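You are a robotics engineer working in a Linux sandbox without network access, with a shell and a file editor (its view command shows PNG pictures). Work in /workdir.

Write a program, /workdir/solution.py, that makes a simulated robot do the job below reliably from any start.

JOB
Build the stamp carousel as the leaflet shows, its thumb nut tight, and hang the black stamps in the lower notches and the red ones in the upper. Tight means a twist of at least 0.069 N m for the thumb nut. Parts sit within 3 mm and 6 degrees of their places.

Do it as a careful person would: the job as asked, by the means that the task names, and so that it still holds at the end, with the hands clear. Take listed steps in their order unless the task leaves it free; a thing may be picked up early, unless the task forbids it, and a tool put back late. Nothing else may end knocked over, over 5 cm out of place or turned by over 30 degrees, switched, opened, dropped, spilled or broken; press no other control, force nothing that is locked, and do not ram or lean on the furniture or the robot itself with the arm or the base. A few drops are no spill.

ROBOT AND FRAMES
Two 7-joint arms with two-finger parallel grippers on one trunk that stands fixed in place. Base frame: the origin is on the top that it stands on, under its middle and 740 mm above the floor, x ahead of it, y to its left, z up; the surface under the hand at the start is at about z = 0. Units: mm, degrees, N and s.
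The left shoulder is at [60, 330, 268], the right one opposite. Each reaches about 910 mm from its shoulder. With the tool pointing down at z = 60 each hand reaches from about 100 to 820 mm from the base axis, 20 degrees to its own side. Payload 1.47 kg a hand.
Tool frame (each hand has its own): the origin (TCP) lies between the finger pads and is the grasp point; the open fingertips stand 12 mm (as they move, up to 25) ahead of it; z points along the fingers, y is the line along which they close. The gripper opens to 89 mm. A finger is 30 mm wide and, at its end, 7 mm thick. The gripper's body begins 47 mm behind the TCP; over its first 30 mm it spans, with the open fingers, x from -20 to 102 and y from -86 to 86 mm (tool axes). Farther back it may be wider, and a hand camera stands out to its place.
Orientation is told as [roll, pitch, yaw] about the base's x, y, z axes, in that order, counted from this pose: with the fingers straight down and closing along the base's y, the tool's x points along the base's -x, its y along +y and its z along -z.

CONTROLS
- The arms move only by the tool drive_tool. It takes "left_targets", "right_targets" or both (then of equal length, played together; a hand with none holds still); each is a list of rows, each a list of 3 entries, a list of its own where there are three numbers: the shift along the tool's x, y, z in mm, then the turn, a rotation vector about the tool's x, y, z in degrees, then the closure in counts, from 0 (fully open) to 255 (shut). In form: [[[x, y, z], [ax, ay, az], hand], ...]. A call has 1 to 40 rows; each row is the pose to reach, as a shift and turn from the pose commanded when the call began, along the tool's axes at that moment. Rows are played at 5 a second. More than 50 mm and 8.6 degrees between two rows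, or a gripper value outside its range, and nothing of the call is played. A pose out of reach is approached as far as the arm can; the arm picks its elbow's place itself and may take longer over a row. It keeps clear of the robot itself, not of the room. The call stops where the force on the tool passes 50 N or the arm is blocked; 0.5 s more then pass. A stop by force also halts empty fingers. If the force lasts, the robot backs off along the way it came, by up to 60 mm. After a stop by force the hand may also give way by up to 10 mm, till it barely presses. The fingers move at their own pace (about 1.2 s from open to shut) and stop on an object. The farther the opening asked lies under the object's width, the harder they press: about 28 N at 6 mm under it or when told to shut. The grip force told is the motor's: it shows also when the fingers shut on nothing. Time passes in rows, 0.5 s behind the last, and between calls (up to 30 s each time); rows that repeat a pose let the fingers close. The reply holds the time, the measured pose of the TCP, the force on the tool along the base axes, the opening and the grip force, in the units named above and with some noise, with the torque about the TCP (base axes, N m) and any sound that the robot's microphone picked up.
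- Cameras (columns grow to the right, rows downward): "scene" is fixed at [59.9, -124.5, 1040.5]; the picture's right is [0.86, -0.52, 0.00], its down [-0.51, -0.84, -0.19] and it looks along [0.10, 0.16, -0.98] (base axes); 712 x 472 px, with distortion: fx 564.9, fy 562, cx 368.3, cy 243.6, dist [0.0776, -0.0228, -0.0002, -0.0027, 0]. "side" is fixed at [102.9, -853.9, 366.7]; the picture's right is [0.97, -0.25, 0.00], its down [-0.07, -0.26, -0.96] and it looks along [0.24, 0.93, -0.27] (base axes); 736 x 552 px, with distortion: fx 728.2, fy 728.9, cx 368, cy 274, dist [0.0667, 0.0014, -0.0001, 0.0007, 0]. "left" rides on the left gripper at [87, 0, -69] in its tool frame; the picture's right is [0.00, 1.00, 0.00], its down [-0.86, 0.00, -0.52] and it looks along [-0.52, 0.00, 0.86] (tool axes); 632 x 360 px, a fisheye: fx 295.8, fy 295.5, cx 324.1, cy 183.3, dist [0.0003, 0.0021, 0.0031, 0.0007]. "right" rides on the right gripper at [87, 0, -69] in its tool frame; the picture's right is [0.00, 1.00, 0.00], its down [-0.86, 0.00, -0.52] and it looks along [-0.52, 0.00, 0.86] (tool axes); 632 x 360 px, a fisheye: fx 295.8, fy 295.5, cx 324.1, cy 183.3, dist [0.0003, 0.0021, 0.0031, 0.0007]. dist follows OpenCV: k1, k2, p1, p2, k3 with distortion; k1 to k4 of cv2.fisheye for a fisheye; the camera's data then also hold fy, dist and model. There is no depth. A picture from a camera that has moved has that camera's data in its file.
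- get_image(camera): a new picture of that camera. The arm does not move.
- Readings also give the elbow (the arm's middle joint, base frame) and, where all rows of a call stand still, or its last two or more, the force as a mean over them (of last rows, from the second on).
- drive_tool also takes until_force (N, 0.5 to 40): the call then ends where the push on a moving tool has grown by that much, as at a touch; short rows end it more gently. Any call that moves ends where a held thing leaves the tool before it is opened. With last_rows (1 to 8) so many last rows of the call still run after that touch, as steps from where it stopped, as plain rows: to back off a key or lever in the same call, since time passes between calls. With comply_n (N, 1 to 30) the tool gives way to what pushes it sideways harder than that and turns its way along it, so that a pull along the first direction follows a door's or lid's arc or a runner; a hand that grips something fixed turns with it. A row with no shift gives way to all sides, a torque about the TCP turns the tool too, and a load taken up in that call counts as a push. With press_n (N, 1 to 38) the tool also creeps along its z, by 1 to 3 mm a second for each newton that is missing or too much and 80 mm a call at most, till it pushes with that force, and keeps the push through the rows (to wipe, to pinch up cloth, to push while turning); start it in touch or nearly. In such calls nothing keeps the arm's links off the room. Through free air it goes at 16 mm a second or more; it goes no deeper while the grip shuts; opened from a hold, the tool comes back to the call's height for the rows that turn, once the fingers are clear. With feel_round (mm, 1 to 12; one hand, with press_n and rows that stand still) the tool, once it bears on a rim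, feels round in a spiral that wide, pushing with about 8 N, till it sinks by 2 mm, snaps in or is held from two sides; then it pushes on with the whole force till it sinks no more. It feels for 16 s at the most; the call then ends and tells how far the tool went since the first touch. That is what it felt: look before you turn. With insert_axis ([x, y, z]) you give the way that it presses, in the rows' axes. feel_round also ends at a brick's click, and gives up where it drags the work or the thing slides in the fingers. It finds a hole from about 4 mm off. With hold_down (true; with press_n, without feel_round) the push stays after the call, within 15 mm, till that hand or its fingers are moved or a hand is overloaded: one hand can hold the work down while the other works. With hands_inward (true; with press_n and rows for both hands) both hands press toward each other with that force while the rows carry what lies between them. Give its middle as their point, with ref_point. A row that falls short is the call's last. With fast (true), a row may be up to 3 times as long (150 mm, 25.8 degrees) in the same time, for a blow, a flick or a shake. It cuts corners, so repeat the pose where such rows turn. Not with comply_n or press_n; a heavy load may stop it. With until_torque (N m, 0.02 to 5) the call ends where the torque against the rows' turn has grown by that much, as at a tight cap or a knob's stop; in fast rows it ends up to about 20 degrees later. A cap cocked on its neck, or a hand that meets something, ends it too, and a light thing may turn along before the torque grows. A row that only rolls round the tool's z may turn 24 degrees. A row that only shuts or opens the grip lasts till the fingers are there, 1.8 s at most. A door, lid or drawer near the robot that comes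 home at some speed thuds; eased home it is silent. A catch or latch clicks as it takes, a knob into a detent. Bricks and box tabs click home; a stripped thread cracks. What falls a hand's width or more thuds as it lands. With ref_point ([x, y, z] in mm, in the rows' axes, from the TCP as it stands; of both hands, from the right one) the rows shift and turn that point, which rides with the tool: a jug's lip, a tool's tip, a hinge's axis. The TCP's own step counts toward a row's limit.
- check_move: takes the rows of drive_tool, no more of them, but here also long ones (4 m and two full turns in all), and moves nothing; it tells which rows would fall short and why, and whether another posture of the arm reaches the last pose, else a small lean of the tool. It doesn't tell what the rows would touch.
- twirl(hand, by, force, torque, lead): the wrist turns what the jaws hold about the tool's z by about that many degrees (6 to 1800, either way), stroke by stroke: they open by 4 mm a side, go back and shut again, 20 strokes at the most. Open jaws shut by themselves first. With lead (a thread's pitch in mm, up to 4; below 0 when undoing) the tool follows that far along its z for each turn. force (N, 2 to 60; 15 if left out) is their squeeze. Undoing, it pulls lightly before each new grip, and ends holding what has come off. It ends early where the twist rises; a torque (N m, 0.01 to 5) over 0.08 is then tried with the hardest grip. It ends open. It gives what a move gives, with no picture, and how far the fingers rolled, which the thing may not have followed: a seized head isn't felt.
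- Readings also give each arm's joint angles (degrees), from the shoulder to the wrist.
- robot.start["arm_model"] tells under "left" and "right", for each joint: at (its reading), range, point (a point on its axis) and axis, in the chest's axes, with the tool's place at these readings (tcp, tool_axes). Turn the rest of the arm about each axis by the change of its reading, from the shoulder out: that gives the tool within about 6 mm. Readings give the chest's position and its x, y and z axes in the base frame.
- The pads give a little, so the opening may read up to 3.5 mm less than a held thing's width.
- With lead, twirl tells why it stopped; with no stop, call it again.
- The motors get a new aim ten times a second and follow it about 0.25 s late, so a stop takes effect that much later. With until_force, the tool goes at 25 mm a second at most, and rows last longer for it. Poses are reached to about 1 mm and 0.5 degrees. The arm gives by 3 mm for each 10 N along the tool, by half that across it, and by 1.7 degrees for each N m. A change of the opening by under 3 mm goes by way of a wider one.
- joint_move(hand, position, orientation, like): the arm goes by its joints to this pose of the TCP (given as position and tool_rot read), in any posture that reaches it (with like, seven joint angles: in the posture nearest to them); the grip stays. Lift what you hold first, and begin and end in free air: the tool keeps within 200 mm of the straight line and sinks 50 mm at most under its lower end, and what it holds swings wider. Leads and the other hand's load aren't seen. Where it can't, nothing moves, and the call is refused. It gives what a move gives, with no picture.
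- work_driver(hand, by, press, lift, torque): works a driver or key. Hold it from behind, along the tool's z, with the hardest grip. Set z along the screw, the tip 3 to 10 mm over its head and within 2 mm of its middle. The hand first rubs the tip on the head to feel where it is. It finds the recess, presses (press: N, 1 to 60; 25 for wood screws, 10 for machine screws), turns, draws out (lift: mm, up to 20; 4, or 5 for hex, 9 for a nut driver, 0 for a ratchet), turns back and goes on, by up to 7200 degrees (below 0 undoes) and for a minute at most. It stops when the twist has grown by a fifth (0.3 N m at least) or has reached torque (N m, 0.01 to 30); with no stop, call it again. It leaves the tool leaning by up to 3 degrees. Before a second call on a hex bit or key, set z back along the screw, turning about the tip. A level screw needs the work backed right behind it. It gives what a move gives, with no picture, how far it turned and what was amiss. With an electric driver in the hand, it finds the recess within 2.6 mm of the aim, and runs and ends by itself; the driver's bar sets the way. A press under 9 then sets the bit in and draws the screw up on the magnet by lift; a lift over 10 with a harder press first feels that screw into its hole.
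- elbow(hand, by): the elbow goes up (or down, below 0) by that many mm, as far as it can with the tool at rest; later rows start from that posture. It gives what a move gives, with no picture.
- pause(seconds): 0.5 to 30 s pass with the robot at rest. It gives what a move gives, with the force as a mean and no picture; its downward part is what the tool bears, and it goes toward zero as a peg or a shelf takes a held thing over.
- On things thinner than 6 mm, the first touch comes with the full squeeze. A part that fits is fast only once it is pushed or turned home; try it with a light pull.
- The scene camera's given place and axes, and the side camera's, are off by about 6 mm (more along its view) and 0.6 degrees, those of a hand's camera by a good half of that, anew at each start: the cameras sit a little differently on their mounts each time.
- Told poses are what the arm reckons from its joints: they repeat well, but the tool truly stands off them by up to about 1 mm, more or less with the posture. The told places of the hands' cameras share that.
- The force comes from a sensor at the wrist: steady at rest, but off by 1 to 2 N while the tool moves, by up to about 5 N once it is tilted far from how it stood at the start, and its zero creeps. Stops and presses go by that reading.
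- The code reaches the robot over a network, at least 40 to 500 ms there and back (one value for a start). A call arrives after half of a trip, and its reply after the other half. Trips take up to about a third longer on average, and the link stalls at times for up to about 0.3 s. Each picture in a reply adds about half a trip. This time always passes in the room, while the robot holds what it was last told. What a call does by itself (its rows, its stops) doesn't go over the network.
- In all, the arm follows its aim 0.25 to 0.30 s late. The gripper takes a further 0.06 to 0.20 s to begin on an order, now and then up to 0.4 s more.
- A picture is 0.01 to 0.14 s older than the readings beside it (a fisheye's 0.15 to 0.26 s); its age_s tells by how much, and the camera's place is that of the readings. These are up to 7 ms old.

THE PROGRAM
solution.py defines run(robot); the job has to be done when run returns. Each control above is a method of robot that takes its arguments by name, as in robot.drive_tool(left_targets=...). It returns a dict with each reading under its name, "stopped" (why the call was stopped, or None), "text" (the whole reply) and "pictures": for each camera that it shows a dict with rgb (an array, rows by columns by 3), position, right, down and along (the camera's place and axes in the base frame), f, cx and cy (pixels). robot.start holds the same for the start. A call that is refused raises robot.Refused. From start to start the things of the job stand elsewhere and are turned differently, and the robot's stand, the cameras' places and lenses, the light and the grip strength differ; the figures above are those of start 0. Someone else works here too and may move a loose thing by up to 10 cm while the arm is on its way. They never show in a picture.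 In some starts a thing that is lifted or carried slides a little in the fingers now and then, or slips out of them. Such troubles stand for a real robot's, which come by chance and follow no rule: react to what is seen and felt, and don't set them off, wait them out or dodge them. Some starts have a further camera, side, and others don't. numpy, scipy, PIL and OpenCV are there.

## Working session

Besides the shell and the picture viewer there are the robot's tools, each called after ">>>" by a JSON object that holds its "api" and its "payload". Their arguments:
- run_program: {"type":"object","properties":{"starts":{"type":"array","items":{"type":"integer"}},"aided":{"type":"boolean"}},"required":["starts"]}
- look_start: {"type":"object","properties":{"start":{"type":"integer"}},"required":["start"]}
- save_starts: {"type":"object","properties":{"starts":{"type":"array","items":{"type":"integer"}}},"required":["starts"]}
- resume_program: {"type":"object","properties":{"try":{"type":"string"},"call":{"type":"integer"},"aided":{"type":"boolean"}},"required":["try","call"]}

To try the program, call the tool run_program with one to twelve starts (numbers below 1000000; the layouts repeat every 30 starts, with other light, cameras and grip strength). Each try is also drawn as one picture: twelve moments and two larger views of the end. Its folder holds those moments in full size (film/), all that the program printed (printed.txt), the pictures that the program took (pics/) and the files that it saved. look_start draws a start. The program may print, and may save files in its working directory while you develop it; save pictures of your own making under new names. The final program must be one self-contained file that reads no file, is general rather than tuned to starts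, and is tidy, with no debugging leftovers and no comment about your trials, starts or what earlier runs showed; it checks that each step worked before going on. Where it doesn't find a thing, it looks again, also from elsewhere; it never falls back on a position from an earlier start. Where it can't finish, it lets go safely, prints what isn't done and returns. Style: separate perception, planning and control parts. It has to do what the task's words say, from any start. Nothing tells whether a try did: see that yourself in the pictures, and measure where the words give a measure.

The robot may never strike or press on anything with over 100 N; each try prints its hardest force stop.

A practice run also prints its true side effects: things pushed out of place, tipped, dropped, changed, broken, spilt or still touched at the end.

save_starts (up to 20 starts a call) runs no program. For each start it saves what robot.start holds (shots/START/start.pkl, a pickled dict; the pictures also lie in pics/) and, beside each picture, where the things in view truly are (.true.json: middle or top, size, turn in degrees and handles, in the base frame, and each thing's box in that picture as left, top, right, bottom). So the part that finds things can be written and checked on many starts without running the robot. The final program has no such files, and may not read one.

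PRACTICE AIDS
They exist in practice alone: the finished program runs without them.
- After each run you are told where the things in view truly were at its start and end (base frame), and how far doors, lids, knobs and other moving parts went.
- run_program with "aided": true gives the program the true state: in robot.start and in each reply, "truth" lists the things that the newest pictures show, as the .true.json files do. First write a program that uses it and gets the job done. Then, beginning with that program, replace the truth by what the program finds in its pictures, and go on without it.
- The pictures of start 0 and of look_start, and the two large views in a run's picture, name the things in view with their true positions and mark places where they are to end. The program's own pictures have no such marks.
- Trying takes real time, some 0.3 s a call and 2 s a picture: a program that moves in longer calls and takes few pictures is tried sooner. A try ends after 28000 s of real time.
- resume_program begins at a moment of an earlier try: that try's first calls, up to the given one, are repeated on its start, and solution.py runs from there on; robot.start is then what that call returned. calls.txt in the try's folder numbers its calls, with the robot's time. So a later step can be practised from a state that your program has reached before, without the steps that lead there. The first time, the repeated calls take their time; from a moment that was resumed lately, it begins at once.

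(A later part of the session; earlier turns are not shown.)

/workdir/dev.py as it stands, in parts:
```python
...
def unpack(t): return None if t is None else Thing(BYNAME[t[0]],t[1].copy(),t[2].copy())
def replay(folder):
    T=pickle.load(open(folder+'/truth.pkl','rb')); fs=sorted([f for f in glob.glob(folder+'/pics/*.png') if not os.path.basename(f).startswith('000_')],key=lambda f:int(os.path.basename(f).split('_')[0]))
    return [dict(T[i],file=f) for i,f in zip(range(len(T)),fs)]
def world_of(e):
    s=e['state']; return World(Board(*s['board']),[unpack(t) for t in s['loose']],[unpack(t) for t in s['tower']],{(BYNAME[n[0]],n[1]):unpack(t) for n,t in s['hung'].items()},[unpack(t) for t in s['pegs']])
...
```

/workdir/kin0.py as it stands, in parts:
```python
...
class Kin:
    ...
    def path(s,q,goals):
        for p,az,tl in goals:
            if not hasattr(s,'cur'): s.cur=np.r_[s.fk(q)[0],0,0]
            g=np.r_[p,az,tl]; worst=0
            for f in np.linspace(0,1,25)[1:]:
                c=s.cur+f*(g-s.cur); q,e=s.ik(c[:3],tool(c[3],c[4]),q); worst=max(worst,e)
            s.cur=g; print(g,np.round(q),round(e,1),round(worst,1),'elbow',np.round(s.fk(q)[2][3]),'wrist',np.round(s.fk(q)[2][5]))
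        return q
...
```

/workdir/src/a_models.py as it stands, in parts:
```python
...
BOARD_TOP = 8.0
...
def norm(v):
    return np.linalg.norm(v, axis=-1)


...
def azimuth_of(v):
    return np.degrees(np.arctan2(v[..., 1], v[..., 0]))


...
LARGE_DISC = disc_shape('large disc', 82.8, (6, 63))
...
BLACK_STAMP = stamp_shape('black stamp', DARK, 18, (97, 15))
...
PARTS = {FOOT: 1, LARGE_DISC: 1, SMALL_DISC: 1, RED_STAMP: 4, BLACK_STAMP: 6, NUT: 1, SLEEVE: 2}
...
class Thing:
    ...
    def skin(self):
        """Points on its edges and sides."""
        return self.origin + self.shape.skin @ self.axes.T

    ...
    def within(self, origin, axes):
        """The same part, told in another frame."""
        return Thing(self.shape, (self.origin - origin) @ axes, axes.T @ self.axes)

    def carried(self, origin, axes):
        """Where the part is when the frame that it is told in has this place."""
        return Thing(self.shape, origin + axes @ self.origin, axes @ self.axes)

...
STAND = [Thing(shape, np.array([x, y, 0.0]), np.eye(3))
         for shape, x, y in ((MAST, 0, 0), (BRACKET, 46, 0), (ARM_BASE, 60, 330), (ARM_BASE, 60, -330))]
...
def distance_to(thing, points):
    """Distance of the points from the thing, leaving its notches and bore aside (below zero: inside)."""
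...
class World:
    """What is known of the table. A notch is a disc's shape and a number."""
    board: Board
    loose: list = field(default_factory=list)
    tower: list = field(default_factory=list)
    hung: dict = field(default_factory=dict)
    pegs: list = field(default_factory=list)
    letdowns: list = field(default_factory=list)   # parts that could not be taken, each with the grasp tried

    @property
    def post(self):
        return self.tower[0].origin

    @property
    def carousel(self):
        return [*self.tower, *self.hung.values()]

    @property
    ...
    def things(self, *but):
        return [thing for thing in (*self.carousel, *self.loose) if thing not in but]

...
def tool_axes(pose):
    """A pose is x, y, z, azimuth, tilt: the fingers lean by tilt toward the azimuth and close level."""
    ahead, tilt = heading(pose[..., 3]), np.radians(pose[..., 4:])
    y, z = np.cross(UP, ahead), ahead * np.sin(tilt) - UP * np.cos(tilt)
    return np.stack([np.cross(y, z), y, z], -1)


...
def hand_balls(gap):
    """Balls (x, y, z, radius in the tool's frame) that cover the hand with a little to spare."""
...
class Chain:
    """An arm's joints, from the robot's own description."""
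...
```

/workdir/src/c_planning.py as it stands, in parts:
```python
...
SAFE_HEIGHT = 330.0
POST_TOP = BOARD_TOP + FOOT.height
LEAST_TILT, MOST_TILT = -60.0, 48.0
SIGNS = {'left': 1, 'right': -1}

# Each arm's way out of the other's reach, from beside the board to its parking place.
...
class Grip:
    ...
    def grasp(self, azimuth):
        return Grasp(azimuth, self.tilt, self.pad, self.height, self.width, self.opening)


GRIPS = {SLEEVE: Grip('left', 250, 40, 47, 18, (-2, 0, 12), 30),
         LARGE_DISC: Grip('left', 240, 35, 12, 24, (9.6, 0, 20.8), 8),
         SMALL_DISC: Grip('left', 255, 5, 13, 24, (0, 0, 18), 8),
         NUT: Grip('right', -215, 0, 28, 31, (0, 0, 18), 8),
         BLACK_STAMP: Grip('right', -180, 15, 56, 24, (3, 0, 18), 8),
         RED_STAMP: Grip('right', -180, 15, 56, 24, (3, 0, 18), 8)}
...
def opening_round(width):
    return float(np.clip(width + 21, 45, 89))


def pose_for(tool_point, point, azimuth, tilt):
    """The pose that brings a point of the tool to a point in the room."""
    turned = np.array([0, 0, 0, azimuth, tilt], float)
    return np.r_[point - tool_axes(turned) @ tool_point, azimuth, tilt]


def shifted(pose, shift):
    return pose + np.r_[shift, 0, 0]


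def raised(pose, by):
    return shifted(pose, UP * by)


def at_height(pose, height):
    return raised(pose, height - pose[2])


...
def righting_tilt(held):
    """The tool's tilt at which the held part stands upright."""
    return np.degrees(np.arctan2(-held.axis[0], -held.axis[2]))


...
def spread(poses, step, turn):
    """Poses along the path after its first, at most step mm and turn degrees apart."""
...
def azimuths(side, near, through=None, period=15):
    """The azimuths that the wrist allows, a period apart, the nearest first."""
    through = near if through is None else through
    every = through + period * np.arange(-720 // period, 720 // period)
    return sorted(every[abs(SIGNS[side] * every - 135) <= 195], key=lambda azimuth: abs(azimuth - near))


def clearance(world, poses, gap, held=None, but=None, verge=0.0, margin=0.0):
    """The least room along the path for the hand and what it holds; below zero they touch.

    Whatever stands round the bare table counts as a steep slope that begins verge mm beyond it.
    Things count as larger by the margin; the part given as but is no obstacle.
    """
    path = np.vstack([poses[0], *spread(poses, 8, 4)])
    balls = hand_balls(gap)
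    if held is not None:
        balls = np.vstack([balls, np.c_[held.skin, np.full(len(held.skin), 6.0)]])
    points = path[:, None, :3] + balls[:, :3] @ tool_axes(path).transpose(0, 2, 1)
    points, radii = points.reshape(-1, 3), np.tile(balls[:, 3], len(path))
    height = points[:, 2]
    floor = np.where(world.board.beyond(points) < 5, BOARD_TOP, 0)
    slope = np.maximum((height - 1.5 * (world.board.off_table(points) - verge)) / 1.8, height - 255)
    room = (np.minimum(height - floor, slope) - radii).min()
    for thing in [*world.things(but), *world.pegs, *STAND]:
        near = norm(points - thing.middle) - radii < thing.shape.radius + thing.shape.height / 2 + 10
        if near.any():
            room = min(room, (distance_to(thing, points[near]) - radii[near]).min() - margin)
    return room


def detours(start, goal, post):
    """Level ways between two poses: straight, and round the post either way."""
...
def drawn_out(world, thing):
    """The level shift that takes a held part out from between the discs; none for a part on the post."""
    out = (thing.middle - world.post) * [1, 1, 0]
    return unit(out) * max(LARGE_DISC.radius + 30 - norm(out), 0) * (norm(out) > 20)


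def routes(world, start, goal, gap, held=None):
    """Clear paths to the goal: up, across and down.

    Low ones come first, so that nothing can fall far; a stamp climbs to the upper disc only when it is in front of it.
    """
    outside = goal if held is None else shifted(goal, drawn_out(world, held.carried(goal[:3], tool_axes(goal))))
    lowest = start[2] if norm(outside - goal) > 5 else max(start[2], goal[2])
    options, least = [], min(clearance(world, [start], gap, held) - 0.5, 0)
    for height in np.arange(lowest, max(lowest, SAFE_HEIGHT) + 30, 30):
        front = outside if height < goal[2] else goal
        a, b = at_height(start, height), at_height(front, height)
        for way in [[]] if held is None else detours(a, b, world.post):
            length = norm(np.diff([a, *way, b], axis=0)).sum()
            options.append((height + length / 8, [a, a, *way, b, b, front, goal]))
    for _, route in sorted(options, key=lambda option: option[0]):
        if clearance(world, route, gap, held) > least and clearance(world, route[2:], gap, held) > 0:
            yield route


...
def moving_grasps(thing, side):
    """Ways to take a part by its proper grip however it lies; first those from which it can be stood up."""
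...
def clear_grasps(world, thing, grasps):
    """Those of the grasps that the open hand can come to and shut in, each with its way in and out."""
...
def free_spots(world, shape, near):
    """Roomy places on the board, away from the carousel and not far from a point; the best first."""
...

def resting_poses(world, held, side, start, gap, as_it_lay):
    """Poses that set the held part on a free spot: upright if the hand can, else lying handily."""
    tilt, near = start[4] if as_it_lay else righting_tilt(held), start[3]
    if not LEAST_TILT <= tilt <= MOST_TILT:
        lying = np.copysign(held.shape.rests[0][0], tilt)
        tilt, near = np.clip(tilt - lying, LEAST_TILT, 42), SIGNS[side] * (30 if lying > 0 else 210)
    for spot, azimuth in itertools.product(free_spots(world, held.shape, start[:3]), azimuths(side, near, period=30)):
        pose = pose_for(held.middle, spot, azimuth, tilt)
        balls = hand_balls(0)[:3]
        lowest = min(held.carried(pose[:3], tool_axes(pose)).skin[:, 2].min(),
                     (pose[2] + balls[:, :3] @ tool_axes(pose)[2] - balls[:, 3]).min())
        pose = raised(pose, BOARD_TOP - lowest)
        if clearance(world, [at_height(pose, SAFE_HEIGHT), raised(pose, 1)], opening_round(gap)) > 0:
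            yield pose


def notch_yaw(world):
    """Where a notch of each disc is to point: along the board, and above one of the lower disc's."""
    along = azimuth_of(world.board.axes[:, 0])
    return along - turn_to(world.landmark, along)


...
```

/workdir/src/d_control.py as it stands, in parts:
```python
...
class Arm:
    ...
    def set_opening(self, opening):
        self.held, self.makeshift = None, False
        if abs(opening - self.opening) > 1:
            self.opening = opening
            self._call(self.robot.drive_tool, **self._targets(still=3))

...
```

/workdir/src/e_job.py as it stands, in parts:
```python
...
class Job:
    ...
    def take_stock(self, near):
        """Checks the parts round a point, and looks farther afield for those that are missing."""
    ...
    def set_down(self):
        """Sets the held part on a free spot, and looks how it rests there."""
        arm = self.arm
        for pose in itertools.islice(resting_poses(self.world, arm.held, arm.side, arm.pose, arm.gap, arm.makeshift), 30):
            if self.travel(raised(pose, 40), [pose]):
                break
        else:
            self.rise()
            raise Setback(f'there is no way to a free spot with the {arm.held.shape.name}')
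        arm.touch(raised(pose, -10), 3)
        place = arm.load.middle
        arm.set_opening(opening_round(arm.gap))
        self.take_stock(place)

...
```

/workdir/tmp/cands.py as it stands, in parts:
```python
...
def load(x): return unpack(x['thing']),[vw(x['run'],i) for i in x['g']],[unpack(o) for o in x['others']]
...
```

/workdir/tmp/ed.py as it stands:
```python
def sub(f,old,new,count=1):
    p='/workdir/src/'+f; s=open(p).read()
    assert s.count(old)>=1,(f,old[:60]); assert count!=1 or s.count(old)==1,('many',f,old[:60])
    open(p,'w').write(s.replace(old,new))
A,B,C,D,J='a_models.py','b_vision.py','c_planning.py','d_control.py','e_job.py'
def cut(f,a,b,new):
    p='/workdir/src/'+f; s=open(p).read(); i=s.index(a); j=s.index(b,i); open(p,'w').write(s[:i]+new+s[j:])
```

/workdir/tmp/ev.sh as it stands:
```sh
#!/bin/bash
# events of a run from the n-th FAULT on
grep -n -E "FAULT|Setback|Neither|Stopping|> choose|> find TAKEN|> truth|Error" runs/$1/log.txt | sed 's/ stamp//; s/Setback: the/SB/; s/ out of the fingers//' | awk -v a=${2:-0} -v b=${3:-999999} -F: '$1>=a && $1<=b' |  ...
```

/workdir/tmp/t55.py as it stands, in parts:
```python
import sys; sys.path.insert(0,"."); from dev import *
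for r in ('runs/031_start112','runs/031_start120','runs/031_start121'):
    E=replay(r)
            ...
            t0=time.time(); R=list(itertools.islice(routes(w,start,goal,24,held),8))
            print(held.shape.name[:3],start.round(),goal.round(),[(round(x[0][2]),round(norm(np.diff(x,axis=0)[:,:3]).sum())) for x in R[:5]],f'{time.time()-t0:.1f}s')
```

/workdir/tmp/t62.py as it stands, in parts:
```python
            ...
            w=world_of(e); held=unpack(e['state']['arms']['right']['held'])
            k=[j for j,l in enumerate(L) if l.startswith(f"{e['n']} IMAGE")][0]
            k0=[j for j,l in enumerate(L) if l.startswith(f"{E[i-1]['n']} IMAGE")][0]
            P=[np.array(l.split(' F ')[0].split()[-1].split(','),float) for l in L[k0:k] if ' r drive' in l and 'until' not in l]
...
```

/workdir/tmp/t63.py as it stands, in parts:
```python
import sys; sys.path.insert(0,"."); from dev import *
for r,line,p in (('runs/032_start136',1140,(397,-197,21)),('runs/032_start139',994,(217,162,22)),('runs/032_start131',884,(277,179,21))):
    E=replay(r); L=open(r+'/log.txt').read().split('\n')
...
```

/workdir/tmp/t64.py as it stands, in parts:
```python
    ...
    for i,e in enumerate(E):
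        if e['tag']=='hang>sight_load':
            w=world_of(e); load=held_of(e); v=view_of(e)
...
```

```bash
cd /workdir && tmp/ev.sh 032_start133 813 2600 | cut -c1-165 | head -70; tail -3 runs/032_start133/log.txt | cut -c1-200
```

```text
813:  > choose black 290,-326,41 lean 0 az 0 az -180 tilt 15 h 56 open 45  way 0,0,40
846:  > choose black 86,4,13 lean 98 az 146 None
850:  > choose black 86,4,13 lean 98 az 146 az -304 tilt -55 h 56 open 82 MAKESHIFT way 55,81,75
862:SB right hand did not get where it was sent.
888:  > truth [('black', [124.0, -136.0, 19.0], 105, -97.0), ('black', [86.0, 4.0, 15.0], 97, 60.0)]
899:  > choose black 86,4,15 lean 96 az 145 None
903:  > choose black 86,4,15 lean 96 az 145 az -145 tilt 25 h 6 open 83 MAKESHIFT way 41,29,115
927:SB right hand did not get where it was sent.
928:SB black slipped.
1081:  > find TAKEN 0.60 56,31,13 black e=1.7,-0.3,-2.2 l97/97
1085:  > truth [('black', [124.0, -136.0, 19.0], 105, -97.0), ('black', [54.0, 31.0, 15.0], 97, -150.0)]
1095:  > choose black 124,-137,16 lean 104 az 176 None
1099:  > choose black 124,-137,16 lean 104 az 176 az -184 tilt 0 h 56 open 45  way 0,0,40
1111:SB right hand did not get where it was sent.
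1123:  > truth [('black', [124.0, -136.0, 19.0], 105, -97.0), ('black', [54.0, 31.0, 15.0], 97, -149.0)]
1134:  > choose black 124,-136,16 lean 106 az 176 None
1138:  > choose black 124,-136,16 lean 106 az 176 az -4 tilt 0 h 56 open 45  way 0,0,40
1150:SB right hand did not get where it was sent.
1162:  > truth [('black', [124.0, -136.0, 19.0], 105, -97.0), ('black', [53.0, 31.0, 15.0], 97, -148.0)]
1173:  > choose black 124,-136,16 lean 106 az 176 None
1177:  > choose black 124,-136,16 lean 106 az 176 az -184 tilt 25 h 56 open 45  way 0,0,40
1208:  > find TAKEN 0.78 244,168,20 black e=0.2,0.4,-3.2 l95/97
1214:  > truth [('black', [244.0, 168.0, 23.0], 97, 58.0), ('black', [53.0, 31.0, 15.0], 97, -147.0)]
1225:  > choose black 244,168,20 lean 95 az -30 None
1229:  > choose black 244,168,20 lean 95 az -30 az -210 tilt 25 h 56 open 45  way 0,0,40
1261:  > find TAKEN 0.75 264,179,20 black e=0.7,-0.2,-3.0 l95/97
1267:  > truth [('black', [263.0, 179.0, 23.0], 97, 59.0), ('black', [52.0, 31.0, 15.0], 97, -145.0)]
1278:  > choose black 56,31,13 lean 97 az 106 None
1282:  > choose black 56,31,13 lean 97 az 106 az -164 tilt 39 h 6 open 81 MAKESHIFT way 72,21,99
1299:SB right hand did not get where it was sent.
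1325:  > truth [('black', [263.0, 179.0, 23.0], 97, 59.0), ('black', [52.0, 30.0, 15.0], 97, -145.0)]
1336:  > choose black 56,31,13 lean 98 az 107 None
1340:  > choose black 56,31,13 lean 98 az 107 az 17 tilt -42 h 56 open 82 MAKESHIFT way 77,23,95
1352:SB right hand did not get where it was sent.
1378:  > truth [('black', [263.0, 179.0, 23.0], 97, 59.0), ('black', [52.0, 30.0, 15.0], 97, -144.0)]
1389:  > choose black 52,31,14 lean 100 az 116 None
1393:  > choose black 52,31,14 lean 100 az 116 az 26 tilt -55 h 56 open 82 MAKESHIFT way 51,74,6
1455:  > find TAKEN 0.79 344,271,22 black e=0.7,-0.1,-0.7 l95/97
1459:  > truth [('black', [263.0, 179.0, 23.0], 97, 59.0), ('black', [343.0, 271.0, 23.0], 97, 157.0)]
1471:  > choose black 263,178,20 lean 95 az -28 None
1475:  > choose black 263,178,20 lean 95 az -28 az -28 tilt -53 h 56 open 45  way 0,0,40
1523:  > find TAKEN 0.78 245,167,41 black e=0.6,-0.1,-0.4
1525:  > truth [('black', [343.0, 271.0, 23.0], 97, 157.0)]
1539:  > choose black 245,167,41 lean 0 az 0 az -180 tilt 15 h 56 open 45  way 0,0,40
1563:FAULT drop black hang>slide_home 3
1565:SB black slipped.
1588:  > find TAKEN 0.79 154,-71,17 black e=-1.2,0.1,-2.2 l107/106
1594:  > truth [('black', [155.0, -71.0, 19.0], 106, -74.0), ('black', [343.0, 271.0, 23.0], 97, 157.0)]
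1605:  > choose black 154,-71,17 lean 107 az -153 None
1609:  > choose black 154,-71,17 lean 107 az -153 az 27 tilt 25 h 56 open 37 MAKESHIFT way 0,0,40
1628:SB black slipped.
1649:  > find TAKEN 0.72 150,-74,16 black e=-0.2,0.5,-2.7 l108/106
1654:  > truth [('black', [150.0, -74.0, 19.0], 106, -73.0), ('black', [343.0, 271.0, 23.0], 97, 157.0)]
1665:  > choose black 150,-74,16 lean 108 az -152 None
1669:  > choose black 150,-74,16 lean 108 az -152 az 28 tilt 0 h 56 open 37 MAKESHIFT way 0,0,40
1682:Setback: something is in the way of the black.
1704:  > truth [('black', [150.0, -74.0, 19.0], 106, -73.0), ('black', [343.0, 271.0, 23.0], 97, 157.0)]
1715:  > choose black 150,-74,18 lean 110 az -152 None
1719:  > choose black 150,-74,18 lean 110 az -152 az 28 tilt 25 h 56 open 37 MAKESHIFT way 0,0,40
1759:  > find TAKEN 0.80 245,169,20 black e=-0.4,-0.1,-2.9 l95/97
1765:  > truth [('black', [245.0, 169.0, 23.0], 97, -66.0), ('black', [343.0, 271.0, 23.0], 97, 157.0)]
1776:  > choose black 245,169,20 lean 95 az -151 None
1780:  > choose black 245,169,20 lean 95 az -151 az 29 tilt 38 h 56 open 45  way 0,0,40
1820:  > find TAKEN 0.80 245,168,41 black e=0.8,-0.3,-0.4
1822:  > truth [('black', [343.0, 271.0, 23.0], 97, 157.0)]
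1836:  > choose black 245,168,41 lean 0 az 0 az -180 tilt 15 h 56 open 45  way 0,0,40
1872:  > choose red 285,-146,41 lean 0 az 0 az -220 tilt 15 h 56 open 45  way 0,0,40
1904:  > find TAKEN 0.93 374,-189,41 red s e=-0.5,-0.5,-0.4
1906:  > truth [('black', [343.0, 271.0, 23.0], 97, 157.0)]
1917:  > choose black 345,272,20 lean 98 az 55 None
2387 3798.5 r joint 399.7,-330.4,350.2,-120.0,0.1 F -0.3,0.7,2.8 Tz 0.01 g 88.4 q 0,-27,-0,122,-0,84,-60 
2388 3801.0 r joint 369.6,-867.3,349.9,-120.1,0.1 F -0.5,0.6,2.6 Tz 0.02 g 88.4 q -60,36,-1,47,1,97,-120 
Not done: 6 black stamp(s) not hung; 4 red stamp(s) not hung.
```

```bash
cd /workdir/tmp && cat > e22.py <<'EOF'
from ed import *
sub(C,'''LEAST_TILT, MOST_TILT = -60.0, 48.0
''','''LEAST_TILT, MOST_TILT = -60.0, 48.0
PASSING_ROOM = 15.0   # the moving hand strays from its path by several mm
''')
sub(C,'max(LARGE_DISC.radius + 30 - norm(out), 0)','max(LARGE_DISC.radius + 38 - norm(out), 0)')
sub(C,'''    lowest = start[2] if norm(outside - goal) > 5 else max(start[2], goal[2])''','''    lowest = start[2] if norm(outside - goal) > 20 else max(start[2], goal[2])''')
sub(C,'''        if clearance(world, route, gap, held) > least and clearance(world, route[2:], gap, held) > 0:
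            yield route''','''        across, onward = route[:-2], route[2:]
        if clearance(world, across, gap, held, margin=PASSING_ROOM) > least and clearance(world, onward, gap, held) > 0:
            yield route''')
cut(C,'def resting_poses(','def notch_yaw(','''def handy(world, thing):
    """Whether a part that is put there can be taken so as to stand it up, and has not been put just so before."""
    def stands_up(grasp):
        return LEAST_TILT <= righting_tilt(thing.within(thing.origin, tool_axes(grasp.pose(thing)))) <= MOST_TILT

    before = [old for old in world.put_down if old.shape is thing.shape and old.axis @ thing.axis > 0.7]
    grasps = filter(stands_up, moving_grasps(thing, GRIPS[thing.shape].side))
    return (all(norm(old.middle - thing.middle) > 40 for old in before)
            and any(clear_grasps(replace(world, loose=[*world.loose, thing]), thing, grasps)))


def resting_poses(world, held, side, start, gap, as_it_lay):
    """Poses that set the held part on a free spot, upright if the hand can; the handy ones first."""
    tilt, near, awkward = start[4] if as_it_lay else righting_tilt(held), start[3], []
    if not LEAST_TILT <= tilt <= MOST_TILT:
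        lying = np.copysign(held.shape.rests[0][0], tilt)
        tilt, near = np.clip(tilt - lying, LEAST_TILT, 42), SIGNS[side] * (30 if lying > 0 else 210)
    for spot, azimuth in itertools.product(free_spots(world, held.shape, start[:3]), azimuths(side, near, period=30)):
        pose = pose_for(held.middle, spot, azimuth, tilt)
        balls = hand_balls(0)[:3]
        lowest = min(held.carried(pose[:3], tool_axes(pose)).skin[:, 2].min(),
                     (pose[2] + balls[:, :3] @ tool_axes(pose)[2] - balls[:, 3]).min())
        pose = raised(pose, BOARD_TOP - lowest)
        if clearance(world, [at_height(pose, SAFE_HEIGHT), raised(pose, 1)], opening_round(gap)) > 0:
            if handy(world, held.carried(pose[:3], tool_axes(pose))):
                yield pose
            else:
                awkward.append(pose)
    yield from awkward


''')
sub(A,'''    letdowns: list = field(default_factory=list)   # parts that could not be taken, each with the grasp tried
''','''    letdowns: list = field(default_factory=list)   # parts that could not be taken, each with the grasp tried
    put_down: list = field(default_factory=list)   # parts as they have been set aside
''')
sub(J,'''        place = arm.load.middle
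        arm.set_opening(opening_round(arm.gap))
        self.take_stock(place)''','''        self.world.put_down.append(arm.load)
        arm.set_opening(opening_round(arm.gap))
        self.take_stock(self.world.put_down[-1].middle)''')
EOF
python3 e22.py && cd .. && export OMP_NUM_THREADS=1 && cat > tmp/t65.py <<'EOF'
import sys; sys.path.insert(0,"."); from dev import *
for r,line,p in (('runs/032_start136',1140,(397,-197,21)),('runs/032_start139',994,(217,162,22)),('runs/032_start131',884,(277,179,21))):
    E=replay(r); L=open(r+'/log.txt').read().split('\n')
    i=[int(l.split()[2]) for l in L[line:line+8] if ' IMAGE ' in l][0]
    w=world_of(E[i]); t=min(w.loose,key=lambda t:norm(t.middle-p)); w.loose.remove(t)
    g=[g for g in moving_grasps(t,'right') if g.tilt==0][0]; pose=g.pose(t); held=t.within(pose[:3],tool_axes(pose))
    t0=time.time()
    for q in itertools.islice(resting_poses(w,held,'right',raised(pose,40),24,False),6):
        x=held.carried(q[:3],tool_axes(q)); ww=replace(w,loose=[*w.loose,x]); gg=next(clear_grasps(ww,x,moving_grasps(x,'right')))
        print(r[-3:],q.round(),handy(w,x),'axis',round(azimuth_of(x.axis)),'next grasp',round(gg.azimuth),round(gg.tilt),f'{time.time()-t0:.1f}s')
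EOF
python3 tmp/t65.py; cat > tmp/t66.py <<'EOF'
import sys; sys.path.insert(0,"."); from dev import *
for r in sys.argv[1:]:
    E=replay(r); L=open(r+'/log.txt').read().split('\n'); row=[]
    for i,e in enumerate(E):
        if e['tag'] in('hang>sight_load','stack>sight_load'):
            w=world_of(e); side=e['cam']; held=unpack(e['state']['arms'][side]['held'])
            k=[j for j,l in enumerate(L) if l.startswith(f"{e['n']} IMAGE")][0]
            k0=[j for j,l in enumerate(L) if l.startswith(f"{E[i-1]['n']} IMAGE")][0]
            P=[np.array(l.split(' F ')[0].split()[-1].split(','),float) for l in L[k0:k] if f' {side[0]} drive' in l and 'until' not in l]
            if len(P)<3: continue
            goal=P[-1]; start=P[1]; t0=time.time()
            R=list(itertools.islice(routes(w,start,goal,24,held),1))
            row.append(held.shape.name[0]+(f"{R[0][0][2]:.0f}/{goal[2]:.0f}({time.time()-t0:.0f}s)" if R else 'NONE'))
    print(r[-3:],*row)
EOF
python3 tmp/t66.py runs/031_start11[2-6] > tmp/o1.txt & python3 tmp/t66.py runs/031_start11[7-9] runs/031_start12* > tmp/o2.txt; wait; cat tmp/o1.txt tmp/o2.txt
```

```text
136 [ 397. -221.   35. -270.    1.] True axis -90 next grasp -90 -55 0.2s
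136 [ 385. -217.   35. -300.    1.] True axis -120 next grasp -300 40 0.3s
136 [ 409. -177.   35. -120.    1.] True axis 60 next grasp -300 -55 0.4s
136 [ 385. -217.   35.   60.    1.] True axis -120 next grasp -300 40 0.6s
136 [ 417. -329.   35. -210.    1.] True axis -30 next grasp -210 40 0.7s
136 [ 377. -329.   35. -330.    1.] True axis -150 next grasp -150 -55 1.0s
139 [ 240.  163.   36. -180.    1.] True axis 0 next grasp 0 -55 0.2s
139 [ 205.  143.   36. -300.    1.] True axis -120 next grasp -300 40 0.4s
139 [ 229.  183.   36. -120.    1.] True axis 60 next grasp -300 -55 0.5s
139 [ 197.  151.   36. -330.    1.] True axis -150 next grasp -330 40 0.6s
139 [217. 186.  36. -90.   1.] True axis 90 next grasp -270 -55 0.7s
139 [194. 163.  36.   0.   1.] True axis -180 next grasp -180 -55 0.8s
131 [ 300.  179.   35. -180.    1.] True axis 0 next grasp 0 -55 0.2s
131 [ 297.  191.   35. -150.    1.] True axis 30 next grasp -330 -55 0.2s
131 [ 257.  167.   35. -330.    1.] True axis -150 next grasp -150 -55 0.4s
131 [277. 202.  35. -90.   1.] True axis 90 next grasp -270 -55 0.5s
131 [265. 199.  35. -60.   1.] True axis 120 next grasp -240 -55 0.6s
131 [257. 191.  35. -30.   1.] True axis 150 next grasp -30 40 0.7s
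112 l264/264(0s) s260/260(0s) t274/274(0s) b135/135(0s) b197/137(0s) b134/134(0s) b195/135(0s) b195/135(0s) b196/136(0s) r122/218(0s) r122/219(0s) r272/220(0s) r122/219(0s)
113 l265/265(0s) s260/260(0s) t275/275(0s) b196/136(0s) b134/134(0s) b136/136(0s) b194/134(0s) b197/137(0s) b194/134(0s) r122/218(0s) r123/218(0s) r212/218(0s) r122/218(0s)
114 l263/263(0s) s261/261(0s) t274/274(0s) b136/136(0s) b194/134(0s) b136/136(0s) b195/135(0s) b195/135(0s) b196/136(0s) r123/219(0s) r122/219(0s) r212/218(0s) r122/218(0s)
115 l264/264(0s) s261/261(0s) t276/276(0s) b195/135(0s) b136/136(0s) b135/135(0s) b195/135(0s) b134/134(0s) b195/135(0s) r122/217(0s) r122/218(0s) r123/219(0s) r123/218(0s)
116 l263/263(0s) s261/261(0s) t274/274(0s) b136/136(0s) b196/136(0s) b135/135(0s) b136/136(0s) b195/135(0s) b194/134(0s) r123/217(0s) r122/218(0s) r212/218(0s) r122/219(0s)
117 l264/264(0s) s259/259(0s) t276/276(0s) b196/136(0s) b134/134(0s) b135/135(0s) b195/135(0s) b195/135(0s) b194/134(0s) r122/219(0s) r122/218(0s) r273/218(0s) r122/218(0s)
118 l263/263(0s) s260/260(0s) t274/274(0s) b196/136(0s) b136/136(0s) b135/135(0s) b195/135(0s) b135/135(0s) b194/134(0s) r122/218(0s) r152/217(0s) r123/218(0s) r122/218(0s)
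119 l265/265(0s) s260/260(0s) t275/275(0s) b134/134(0s) b195/135(0s) b133/133(0s) b195/135(0s) b195/135(0s) b196/136(0s) r122/219(0s) r152/218(0s) r272/220(1s) r122/218(0s)
120 l265/265(0s) s260/260(0s) t274/274(0s) b134/134(0s) b194/134(0s) b135/135(0s) b196/136(0s) b197/137(0s) b195/135(0s) r123/219(0s) r122/217(0s) r273/217(1s) r122/218(0s)
121 l263/263(0s) s260/260(0s) t275/275(0s) b135/135(0s) b196/136(0s) b134/134(0s) b195/135(0s) b194/134(0s) b195/135(0s) r122/218(0s) r122/218(0s) r122/217(0s) r123/219(0s)
122 l264/264(0s) s262/262(0s) t276/276(0s) b135/135(0s) b195/135(0s) b136/136(0s) b195/135(0s) b195/135(0s) b194/134(0s) r122/218(0s) r122/218(0s) r123/218(0s)
```

```bash
cd /workdir && export OMP_NUM_THREADS=1 && cat > tmp/t67.py <<'EOF'
import sys; sys.path.insert(0,"."); from dev import *
r='runs/031_start112'
E=replay(r); L=open(r+'/log.txt').read().split('\n')
for i,e in enumerate(E):
    if e['tag'] in('hang>sight_load',):
        w=world_of(e); side=e['cam']; held=unpack(e['state']['arms'][side]['held'])
        k=[j for j,l in enumerate(L) if l.startswith(f"{e['n']} IMAGE")][0]
        k0=[j for j,l in enumerate(L) if l.startswith(f"{E[i-1]['n']} IMAGE")][0]
        P=[np.array(l.split(' F ')[0].split()[-1].split(','),float) for l in L[k0:k] if f' {side[0]} drive' in l and 'until' not in l]
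        goal=P[-1]; start=P[1]; R=next(routes(w,start,goal,24,held)); print(held.shape.name,start.round(),goal.round(),'->',R[0][2].round())
        if R[0][2]<140: continue
        h=max(start[2],135) if held.shape is BLACK_STAMP else 122
        outside=shifted(goal,drawn_out(w,held.carried(goal[:3],tool_axes(goal))))
        for h in (h,h+30):
          a,b=at_height(start,h),at_height(outside if h<goal[2] else goal,h)
          for n,way in enumerate(detours(a,b,w.post)):
            if n>2: continue
            path=spread([a,*way,b],8,4); balls=np.vstack([hand_balls(24),np.c_[held.skin,np.full(len(held.skin),6.)]]); pts=path[:,None,:3]+balls[:,:3]@tool_axes(path).transpose(0,2,1)
            best=min(((d:=distance_to(t,pts)-balls[:,3]).min(),t.shape.name,*np.unravel_index(d.argmin(),d.shape)) for t in [*w.things(),*STAND])
            print('   ',round(h),n,round(best[0],1),best[1],'held' if best[3]>=len(hand_balls(24)) else balls[best[3]],path[best[2]].round(), round(clearance(w,[a,*way,b],24,held),1))
EOF
python3 tmp/t67.py
```

```text
black stamp [ 355. -140.  123. -180.   15.] [ 381.   40.  135. -152.   15.] -> 135.0
black stamp [ 204. -139.  123. -180.   15.] [285. 101. 137. -92.  15.] -> 197.0
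    135 0 -34.4 thumb nut [   0.   10. -105.   45.] [ 243.  -19.  135. -137.   15.] -34.4
    135 1 -20.6 small disc [ 87.   0. -69.  22.] [ 146.  -44.  135. -153.   15.] -20.6
    135 2 -20.6 small disc [ 87.   0. -69.  22.] [ 204. -139.  135. -132.   15.] -20.6
    165 0 -21.8 small disc [  0.  26. -25.  19.] [ 252.    4.  165. -128.   15.] -21.8
    165 1 -2.6 thumb nut [ 87.   0. -69.  22.] [ 153.  -65.  165. -158.   15.] -2.6
    165 2 -2.1 mast [   0.    0. -250.   60.] [146.  -7. 165.  -3.  15.] -2.1
black stamp [ 279. -199.  122. -180.   15.] [182.  47. 134. -32.  15.] -> 134.0
black stamp [ 353. -260.  122. -180.   15.] [178. -68. 135.  28.  15.] -> 195.0
    135 0 -13.6 small disc [ 87.   0. -69.  22.] [ 273. -171.  135.  -84.   15.] -13.6
    135 1 -14.2 red stamp held [ 218. -193.  135.  -84.   15.] -14.2
    135 2 -14.3 red stamp held [ 208. -186.  135.   67.   15.] -14.3
    165 0 3.9 large disc held [199. -90. 165.   4.  15.] 3.9
    165 1 7.2 large disc held [178. -68. 165.  28.  15.] 7.2
    165 2 7.2 large disc held [178. -68. 165.  28.  15.] 7.2
black stamp [ 203. -259.  122. -180.   15.] [ 378.  -74.  135. -212.   15.] -> 195.0
    135 0 -8.0 red stamp held [ 301. -155.  135. -198.   15.] -8.0
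    135 1 -12.9 red stamp held [ 270. -239.  135. -186.   15.] -12.9
    135 2 -12.2 red stamp held [ 270. -239.  135. -272.   15.] -12.2
    165 0 4.7 large disc held [ 361.  -92.  165. -209.   15.] 4.7
    165 1 6.9 large disc held [ 378.  -74.  165. -212.   15.] 6.9
    165 2 6.9 large disc held [ 378.  -74.  165. -212.   15.] 6.9
black stamp [ 278. -320.  123. -180.   15.] [ 277. -129.  136. -272.   15.] -> 196.0
    135 0 -14.5 red stamp held [ 277. -244.  135. -218.   15.] -14.5
    135 1 -14.4 red stamp held [ 277. -242.  135. -222.   15.] -14.4
    135 2 -14.4 red stamp held [ 277. -242.  135. -271.   15.] -14.4
    165 0 5.7 large disc held [ 277. -129.  165. -272.   15.] 5.7
    165 1 5.7 large disc held [ 277. -129.  165. -272.   15.] 5.7
    165 2 5.7 large disc held [ 277. -129.  165. -272.   15.] 5.7
red stamp [ 364. -179.  122. -180.   15.] [ 366.  -18.  218. -182.   15.] -> 122.0
red stamp [ 204. -199.  122. -180.   15.] [284.  69. 219. -93.  15.] -> 122.0
red stamp [ 279. -259.  122. -180.   15.] [196. -10. 220.  -3.  15.] -> 272.0
    122 0 -14.2 small disc [ 87.   0. -69.  22.] [ 225. -148.  122. -101.   15.] -14.2
    122 1 -3.3 mast [   0.    0. -250.   60.] [144. -18. 122. -10.  15.] -3.3
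    122 2 -2.8 mast [   0.    0. -250.   60.] [145.  -8. 122.  -3.  15.] -2.8
    152 0 -3.7 small disc [ 87.   0. -69.  22.] [ 227. -153.  152. -105.   15.] -3.7
    152 1 -3.3 mast [   0.    0. -250.   60.] [144. -18. 152. -10.  15.] -3.3
    152 2 -2.8 mast [   0.    0. -250.   60.] [145.  -8. 152.  -3.  15.] -2.8
red stamp [ 203. -319.  122. -180.   15.] [ 277.  -98.  219. -273.   15.] -> 122.0
```

```bash
cd /workdir/tmp && cat > e23.py <<'EOF'
from ed import *
sub(C,'''        across, onward = route[:-2], route[2:]
        if clearance(world, across, gap, held, margin=PASSING_ROOM) > least and clearance(world, onward, gap, held) > 0:
            yield route''','''        if (clearance(world, route[:-2], gap, margin=PASSING_ROOM) > least
                and clearance(world, route, gap, held) > least and clearance(world, route[2:], gap, held) > 0):
            yield route''')
sub(C,'''    Things count as larger by the margin; the part given as but is no obstacle.''','''    The parts count as larger by the margin; the one given as but is no obstacle.''')
sub(C,'''        near = norm(points - thing.middle) - radii < thing.shape.radius + thing.shape.height / 2 + 10
        if near.any():
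            room = min(room, (distance_to(thing, points[near]) - radii[near]).min() - margin)''','''        near = norm(points - thing.middle) - radii < thing.shape.radius + thing.shape.height / 2 + 20
        if near.any():
            room = min(room, (distance_to(thing, points[near]) - radii[near]).min() - margin * (thing.shape in PARTS))''')
EOF
python3 e23.py; cd ..; export OMP_NUM_THREADS=1; python3 tmp/t66.py runs/031_start11[2-6] > tmp/o1.txt & python3 tmp/t66.py runs/031_start11[7-9] runs/031_start12* > tmp/o2.txt; wait; cat tmp/o1.txt tmp/o2.txt | sed 's/([0-9]s)//g'
```

```text
112 l264/264 s260/260 t274/274 b135/135 b167/137 b134/134 b165/135 b165/135 b166/136 r122/218 r122/219 r212/220 r122/219
113 l265/265 s260/260 t275/275 b166/136 b134/134 b136/136 b134/134 b167/137 b164/134 r122/218 r123/218 r122/218 r122/218
114 l263/263 s261/261 t274/274 b136/136 b164/134 b136/136 b165/135 b165/135 b136/136 r123/219 r122/219 r122/218 r122/218
115 l264/264 s261/261 t276/276 b165/135 b136/136 b135/135 b165/135 b134/134 b165/135 r122/217 r122/218 r123/219 r123/218
116 l263/263 s261/261 t274/274 b136/136 b166/136 b135/135 b166/136 b165/135 b164/134 r123/217 r122/218 r122/218 r122/219
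117 l264/264 s259/259 t276/276 b166/136 b134/134 b135/135 b135/135 b165/135 b164/134 r122/219 r122/218 r213/218 r122/218
118 l263/263 s260/260 t274/274 b166/136 b136/136 b135/135 b165/135 b135/135 b164/134 r122/218 r122/217 r123/218 r122/218
119 l265/265 s260/260 t275/275 b134/134 b165/135 b133/133 b165/135 b165/135 b166/136 r122/219 r122/218 r212/220 r122/218
120 l265/265 s260/260 t274/274 b134/134 b164/134 b135/135 b166/136 b167/137 b165/135 r123/219 r122/217 r243/217 r122/218
121 l263/263 s260/260 t275/275 b135/135 b166/136 b134/134 b165/135 b164/134 b165/135 r122/218 r122/218 r122/217 r123/219
122 l264/264 s262/262 t276/276 b135/135 b165/135 b136/136 b165/135 b165/135 b164/134 r122/218 r122/218 r123/218
```

```bash
cd /workdir && export OMP_NUM_THREADS=1 && cat > tmp/t68.py <<'EOF'
import sys; sys.path.insert(0,"."); from dev import *
for r in sys.argv[1:]:
    E=replay(r); L=open(r+'/log.txt').read().split('\n'); row=[]
    for i,e in enumerate(E):
        if e['tag'] in('hang>sight_load',):
            w=world_of(e); side=e['cam']; held=unpack(e['state']['arms'][side]['held'])
            k=[j for j,l in enumerate(L) if l.startswith(f"{e['n']} IMAGE")][0]
            k0=[j for j,l in enumerate(L) if l.startswith(f"{E[i-1]['n']} IMAGE")][0]
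            P=[np.array(l.split(' F ')[0].split()[-1].split(','),float) for l in L[k0:k] if f' {side[0]} drive' in l and 'until' not in l]
            if len(P)<3: continue
            goal=P[-1]; start=P[1]
            R=next(routes(w,start,goal,24,held))
            path=spread(R,8,4); balls=hand_balls(24); pts=path[:,None,:3]+balls[:,:3]@tool_axes(path).transpose(0,2,1)
            best=min(((d:=distance_to(t,pts)-balls[:,3]).min(),t.shape.name,*np.unravel_index(d.argmin(),d.shape)) for t in STAND)
            if best[0]<15: print(r[-3:],held.shape.name[:3],round(best[0],1),best[1],balls[best[3]],path[best[2]].round(),'goal',goal.round())
EOF
python3 tmp/t68.py runs/031_start11[2-6] runs/027_start4[2-6] > tmp/o1.txt & python3 tmp/t68.py runs/031_start11[7-9] runs/031_start12* runs/027_start4[7-9] > tmp/o2.txt; wait; cat tmp/o1.txt tmp/o2.txt
```

```text
112 red 8.9 mast [   0.    0. -250.   60.] [157.  -9. 212.  -3.  15.] goal [196. -10. 220.  -3.  15.]
113 red 6.5 mast [   0.    0. -250.   60.] [154. -16. 122. -14.  15.] goal [205. -16. 218. -14.  15.]
114 red 12.3 mast [   0.    0. -250.   60.] [162. -18. 122. -13.  16.] goal [216. -12. 218.  -5.  16.]
116 red 8.5 mast [   0.    0. -250.   60.] [156. -21. 122.  -6.  15.] goal [209. -18. 218.  -2.  15.]
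t43 red 0.5 mast [   0.    0. -250.   60.] [145. -26. 122.  -4.  15.] goal [198. -22. 219.  -0.  15.]
t45 red 6.5 mast [   0.    0. -250.   60.] [153. -11. 123. -15.  15.] goal [204. -12. 217. -15.  15.]
117 red 7.8 mast [   0.    0. -250.   60.] [153. -24. 213. -12.  15.] goal [193. -22. 218. -12.  15.]
118 red 5.4 bracket [ -8. -17.   7.   8.] [ 115.  -12.  122. -136.   15.] goal [302.  70. 217. -92.  15.]
119 red 10.9 mast [   0.    0. -250.   60.] [160. -14. 212.  -4.  15.] goal [198. -16. 220.  -4.  15.]
t47 bla 12.1 mast [   0.    0. -250.   60.] [159. -26. 135.  -7.  15.] goal [178. -24. 135.  -7.  15.]
t48 red 2.1 mast [   0.    0. -250.   60.] [150. -17. 123.  -8.  15.] goal [203. -15. 218.  -4.  15.]
```

```bash
cd /workdir && export OMP_NUM_THREADS=1 && python3 - <<'EOF'
import sys; sys.path.insert(0,"."); from dev import *
s=pickle.load(open('shots/0/start.pkl','rb')); c=Chain(s['arm_model']['right'],s['chest position'],-1)
print((c.points-c.tcp)@c.tool)
EOF
ls runs/032_start140/film; grep -n "r drive 1[0-9][0-9]\.[0-9],-[0-9]*\.[0-9],12[0-9]" runs/032_start1{30,32,37,40}/log.txt | cut -c1-150 | head
```

```text
[[ 322.22  -69.29   85.57]
 [ 322.22  -69.29   85.57]
 [ 376.13 -262.61 -127.94]
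 [ 335.5  -243.75 -155.32]
 [  57.6   -49.6  -246.84]
 [  57.6   -49.6  -246.84]
 [  -0.04   -0.03 -149.8 ]]
00_0s.png
01_47s.png
02_92s.png
03_188s.png
04_298s.png
05_575s.png
06_791s.png
07_975s.png
08_1205s.png
09_1662s.png
10_2049s.png
11_2473s.png
runs/032_start130/log.txt:1400:1304 2013.8 r drive 162.3,-155.0,121.7,-166.7,15.2 F 1.0,0.3,0.7 Tz -0.01 g 16.6 q 44,-38,7,166,14,64,28 
runs/032_start130/log.txt:1402:1306 2016.5 r drive 162.3,-155.0,121.7,-166.7,15.2 F 0.8,0.2,0.8 Tz -0.01 g 39.6 q 44,-38,7,166,14,64,28 
runs/032_start130/log.txt:1434:1343 2069.5 r drive 196.6,-184.3,121.9,-179.8,15.0 F 1.1,0.8,0.8 Tz 0.02 g 44.4 q 39,-39,-2,167,9,64,33 
runs/032_start130/log.txt:1446:1351 2078.2 r drive 197.1,-184.1,121.7,-180.3,15.0 F 0.8,0.6,0.5 Tz 0.01 g 23.7 q 39,-39,-2,167,9,64,33 
```

View /workdir/runs/032_start140/film.png

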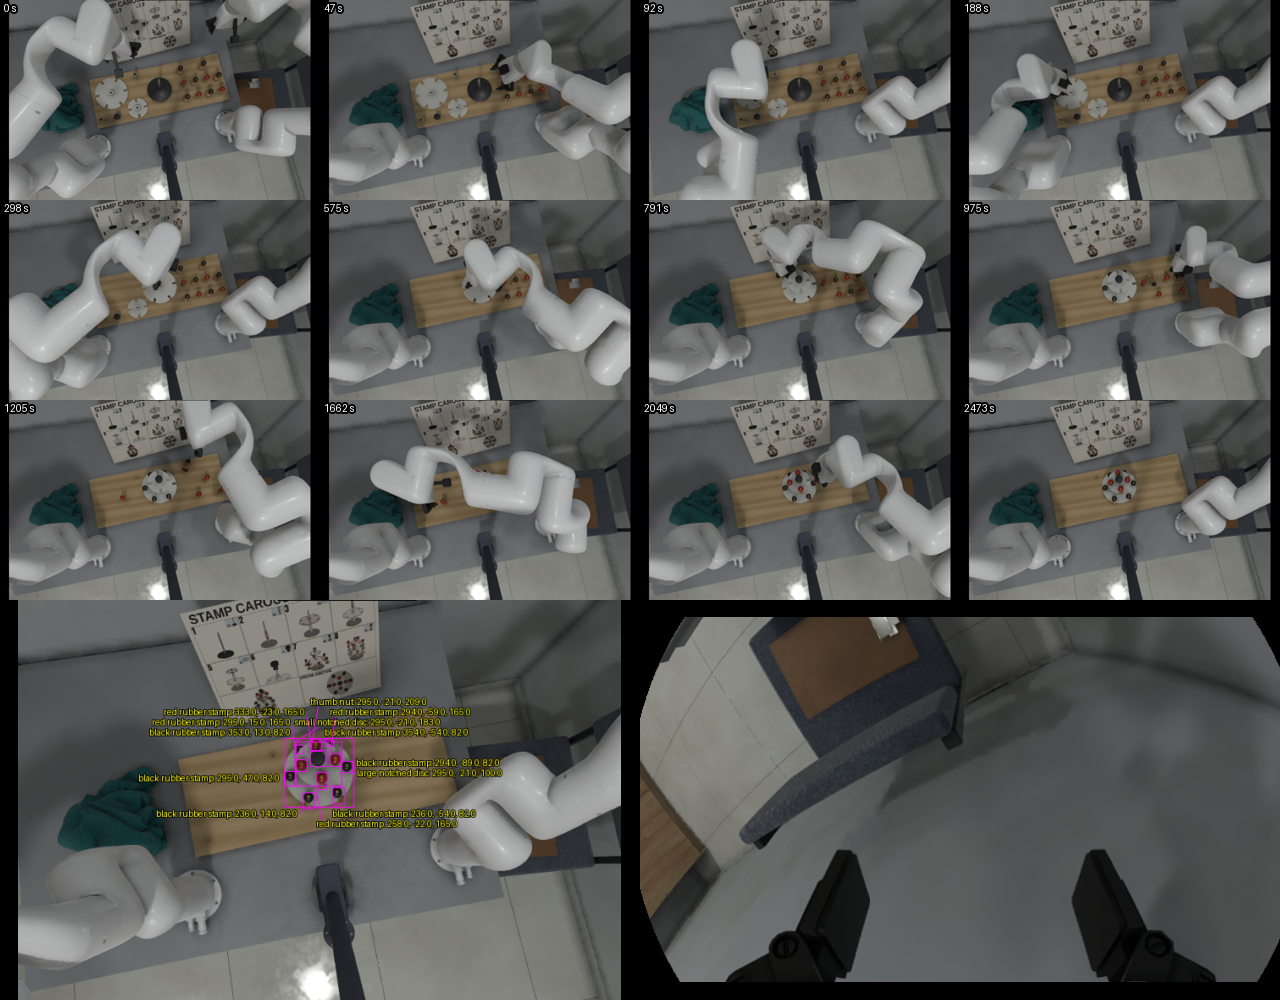

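```bash
cd /workdir/tmp && cat > e24.py <<'EOF'
from ed import *
sub(C,'''    The parts count as larger by the margin; the one given as but is no obstacle.''','''    Things count as larger by the margin; the part given as but is no obstacle.''')
sub(C,''' - margin * (thing.shape in PARTS))''',''' - margin)''')
EOF
python3 e24.py; cd ..; export OMP_NUM_THREADS=1; python3 tmp/t66.py runs/031_start11[2-6] runs/027_start4[2-6] > tmp/o1.txt & python3 tmp/t66.py runs/031_start11[7-9] runs/031_start12* runs/027_start4[7-9] > tmp/o2.txt; wait; cat tmp/o1.txt tmp/o2.txt | sed 's/([0-9]s)//g'; python3 tmp/t68.py runs/031_start11[2-6] runs/027_start4[2-6]
```

```text
112 l264/264 s260/260 t274/274 b135/135 b167/137 b134/134 b165/135 b165/135 b166/136 r122/218 r122/219 r242/220 r122/219
113 l265/265 s260/260 t275/275 b166/136 b134/134 b136/136 b134/134 b167/137 b164/134 r122/218 r123/218 r212/218 r122/218
114 l263/263 s261/261 t274/274 b136/136 b164/134 b136/136 b165/135 b165/135 b136/136 r123/219 r122/219 r212/218 r122/218
115 l264/264 s261/261 t276/276 b165/135 b136/136 b135/135 b165/135 b134/134 b165/135 r122/217 r122/218 r123/219 r123/218
116 l263/263 s261/261 t274/274 b136/136 b166/136 b135/135 b166/136 b165/135 b164/134 r123/217 r122/218 r212/218 r122/219
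t42 s306/306 l264/264 s305/305 s260/260 t276/276 b164/134 b134/134 b135/135 b135/135 b165/135 b164/134 r122/219 r122/218 r122/217 r123/218
t43 s306/306 l264/264 s306/306 s261/261 t276/276 b136/136 b164/134 b134/134 b166/136 b166/136 b165/135 r122/217 r122/216 r242/219 r122/218
t44 s306/306 l264/264 s307/307 s260/260 t276/276 b135/135 b165/135 b135/135 b166/136 b166/136 b166/136 r122/219 r122/218 r122/219 r122/217
t45 s306/306 l264/264 s306/306 s260/260 t274/274 b165/135 b136/136 b134/134 b164/134 b164/134 b165/135 r122/219 r122/217 r213/217 r123/218
t46 s306/306 l264/264 s307/307 s260/260 t276/276 b165/135 b135/135 b135/135 b135/135 b165/135 b166/136 r122/218 r122/218 r122/220 r122/219
117 l264/264 s259/259 t276/276 b166/136 b134/134 b135/135 b135/135 b165/135 b164/134 r122/219 r122/218 r243/218 r122/218
118 l263/263 s260/260 t274/274 b166/136 b136/136 b135/135 b165/135 b135/135 b164/134 r122/218 r152/217 r123/218 r122/218
119 l265/265 s260/260 t275/275 b134/134 b165/135 b133/133 b165/135 b165/135 b166/136 r122/219 r122/218 r242/220 r122/218
120 l265/265 s260/260 t274/274 b134/134 b164/134 b135/135 b166/136 b167/137 b165/135 r123/219 r122/217 r243/217 r122/218
121 l263/263 s260/260 t275/275 b135/135 b166/136 b134/134 b165/135 b164/134 b165/135 r122/218 r122/218 r122/217 r123/219
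122 l264/264 s262/262 t276/276 b135/135 b165/135 b136/136 b165/135 b165/135 b164/134 r122/218 r122/218 r123/218
t47 s307/307 l264/264 s305/305 s260/260 t276/276 b163/133 b135/135 b136/136 b165/135 b135/135 b134/134 b165/135 r123/217 r123/218 r122/218 r122/218
t48 s306/306 l264/264 s306/306 s260/260 t275/275 b135/135 b165/135 b136/136 b164/134 b165/135 b165/135 r122/218 r122/218 r243/218 r123/218
t49 s306/306 l263/263 s309/309 s261/261 t276/276 b165/135 b135/135 b134/134 b166/136 b135/135 b165/135 r122/217 r122/218 r121/220 r123/219
```

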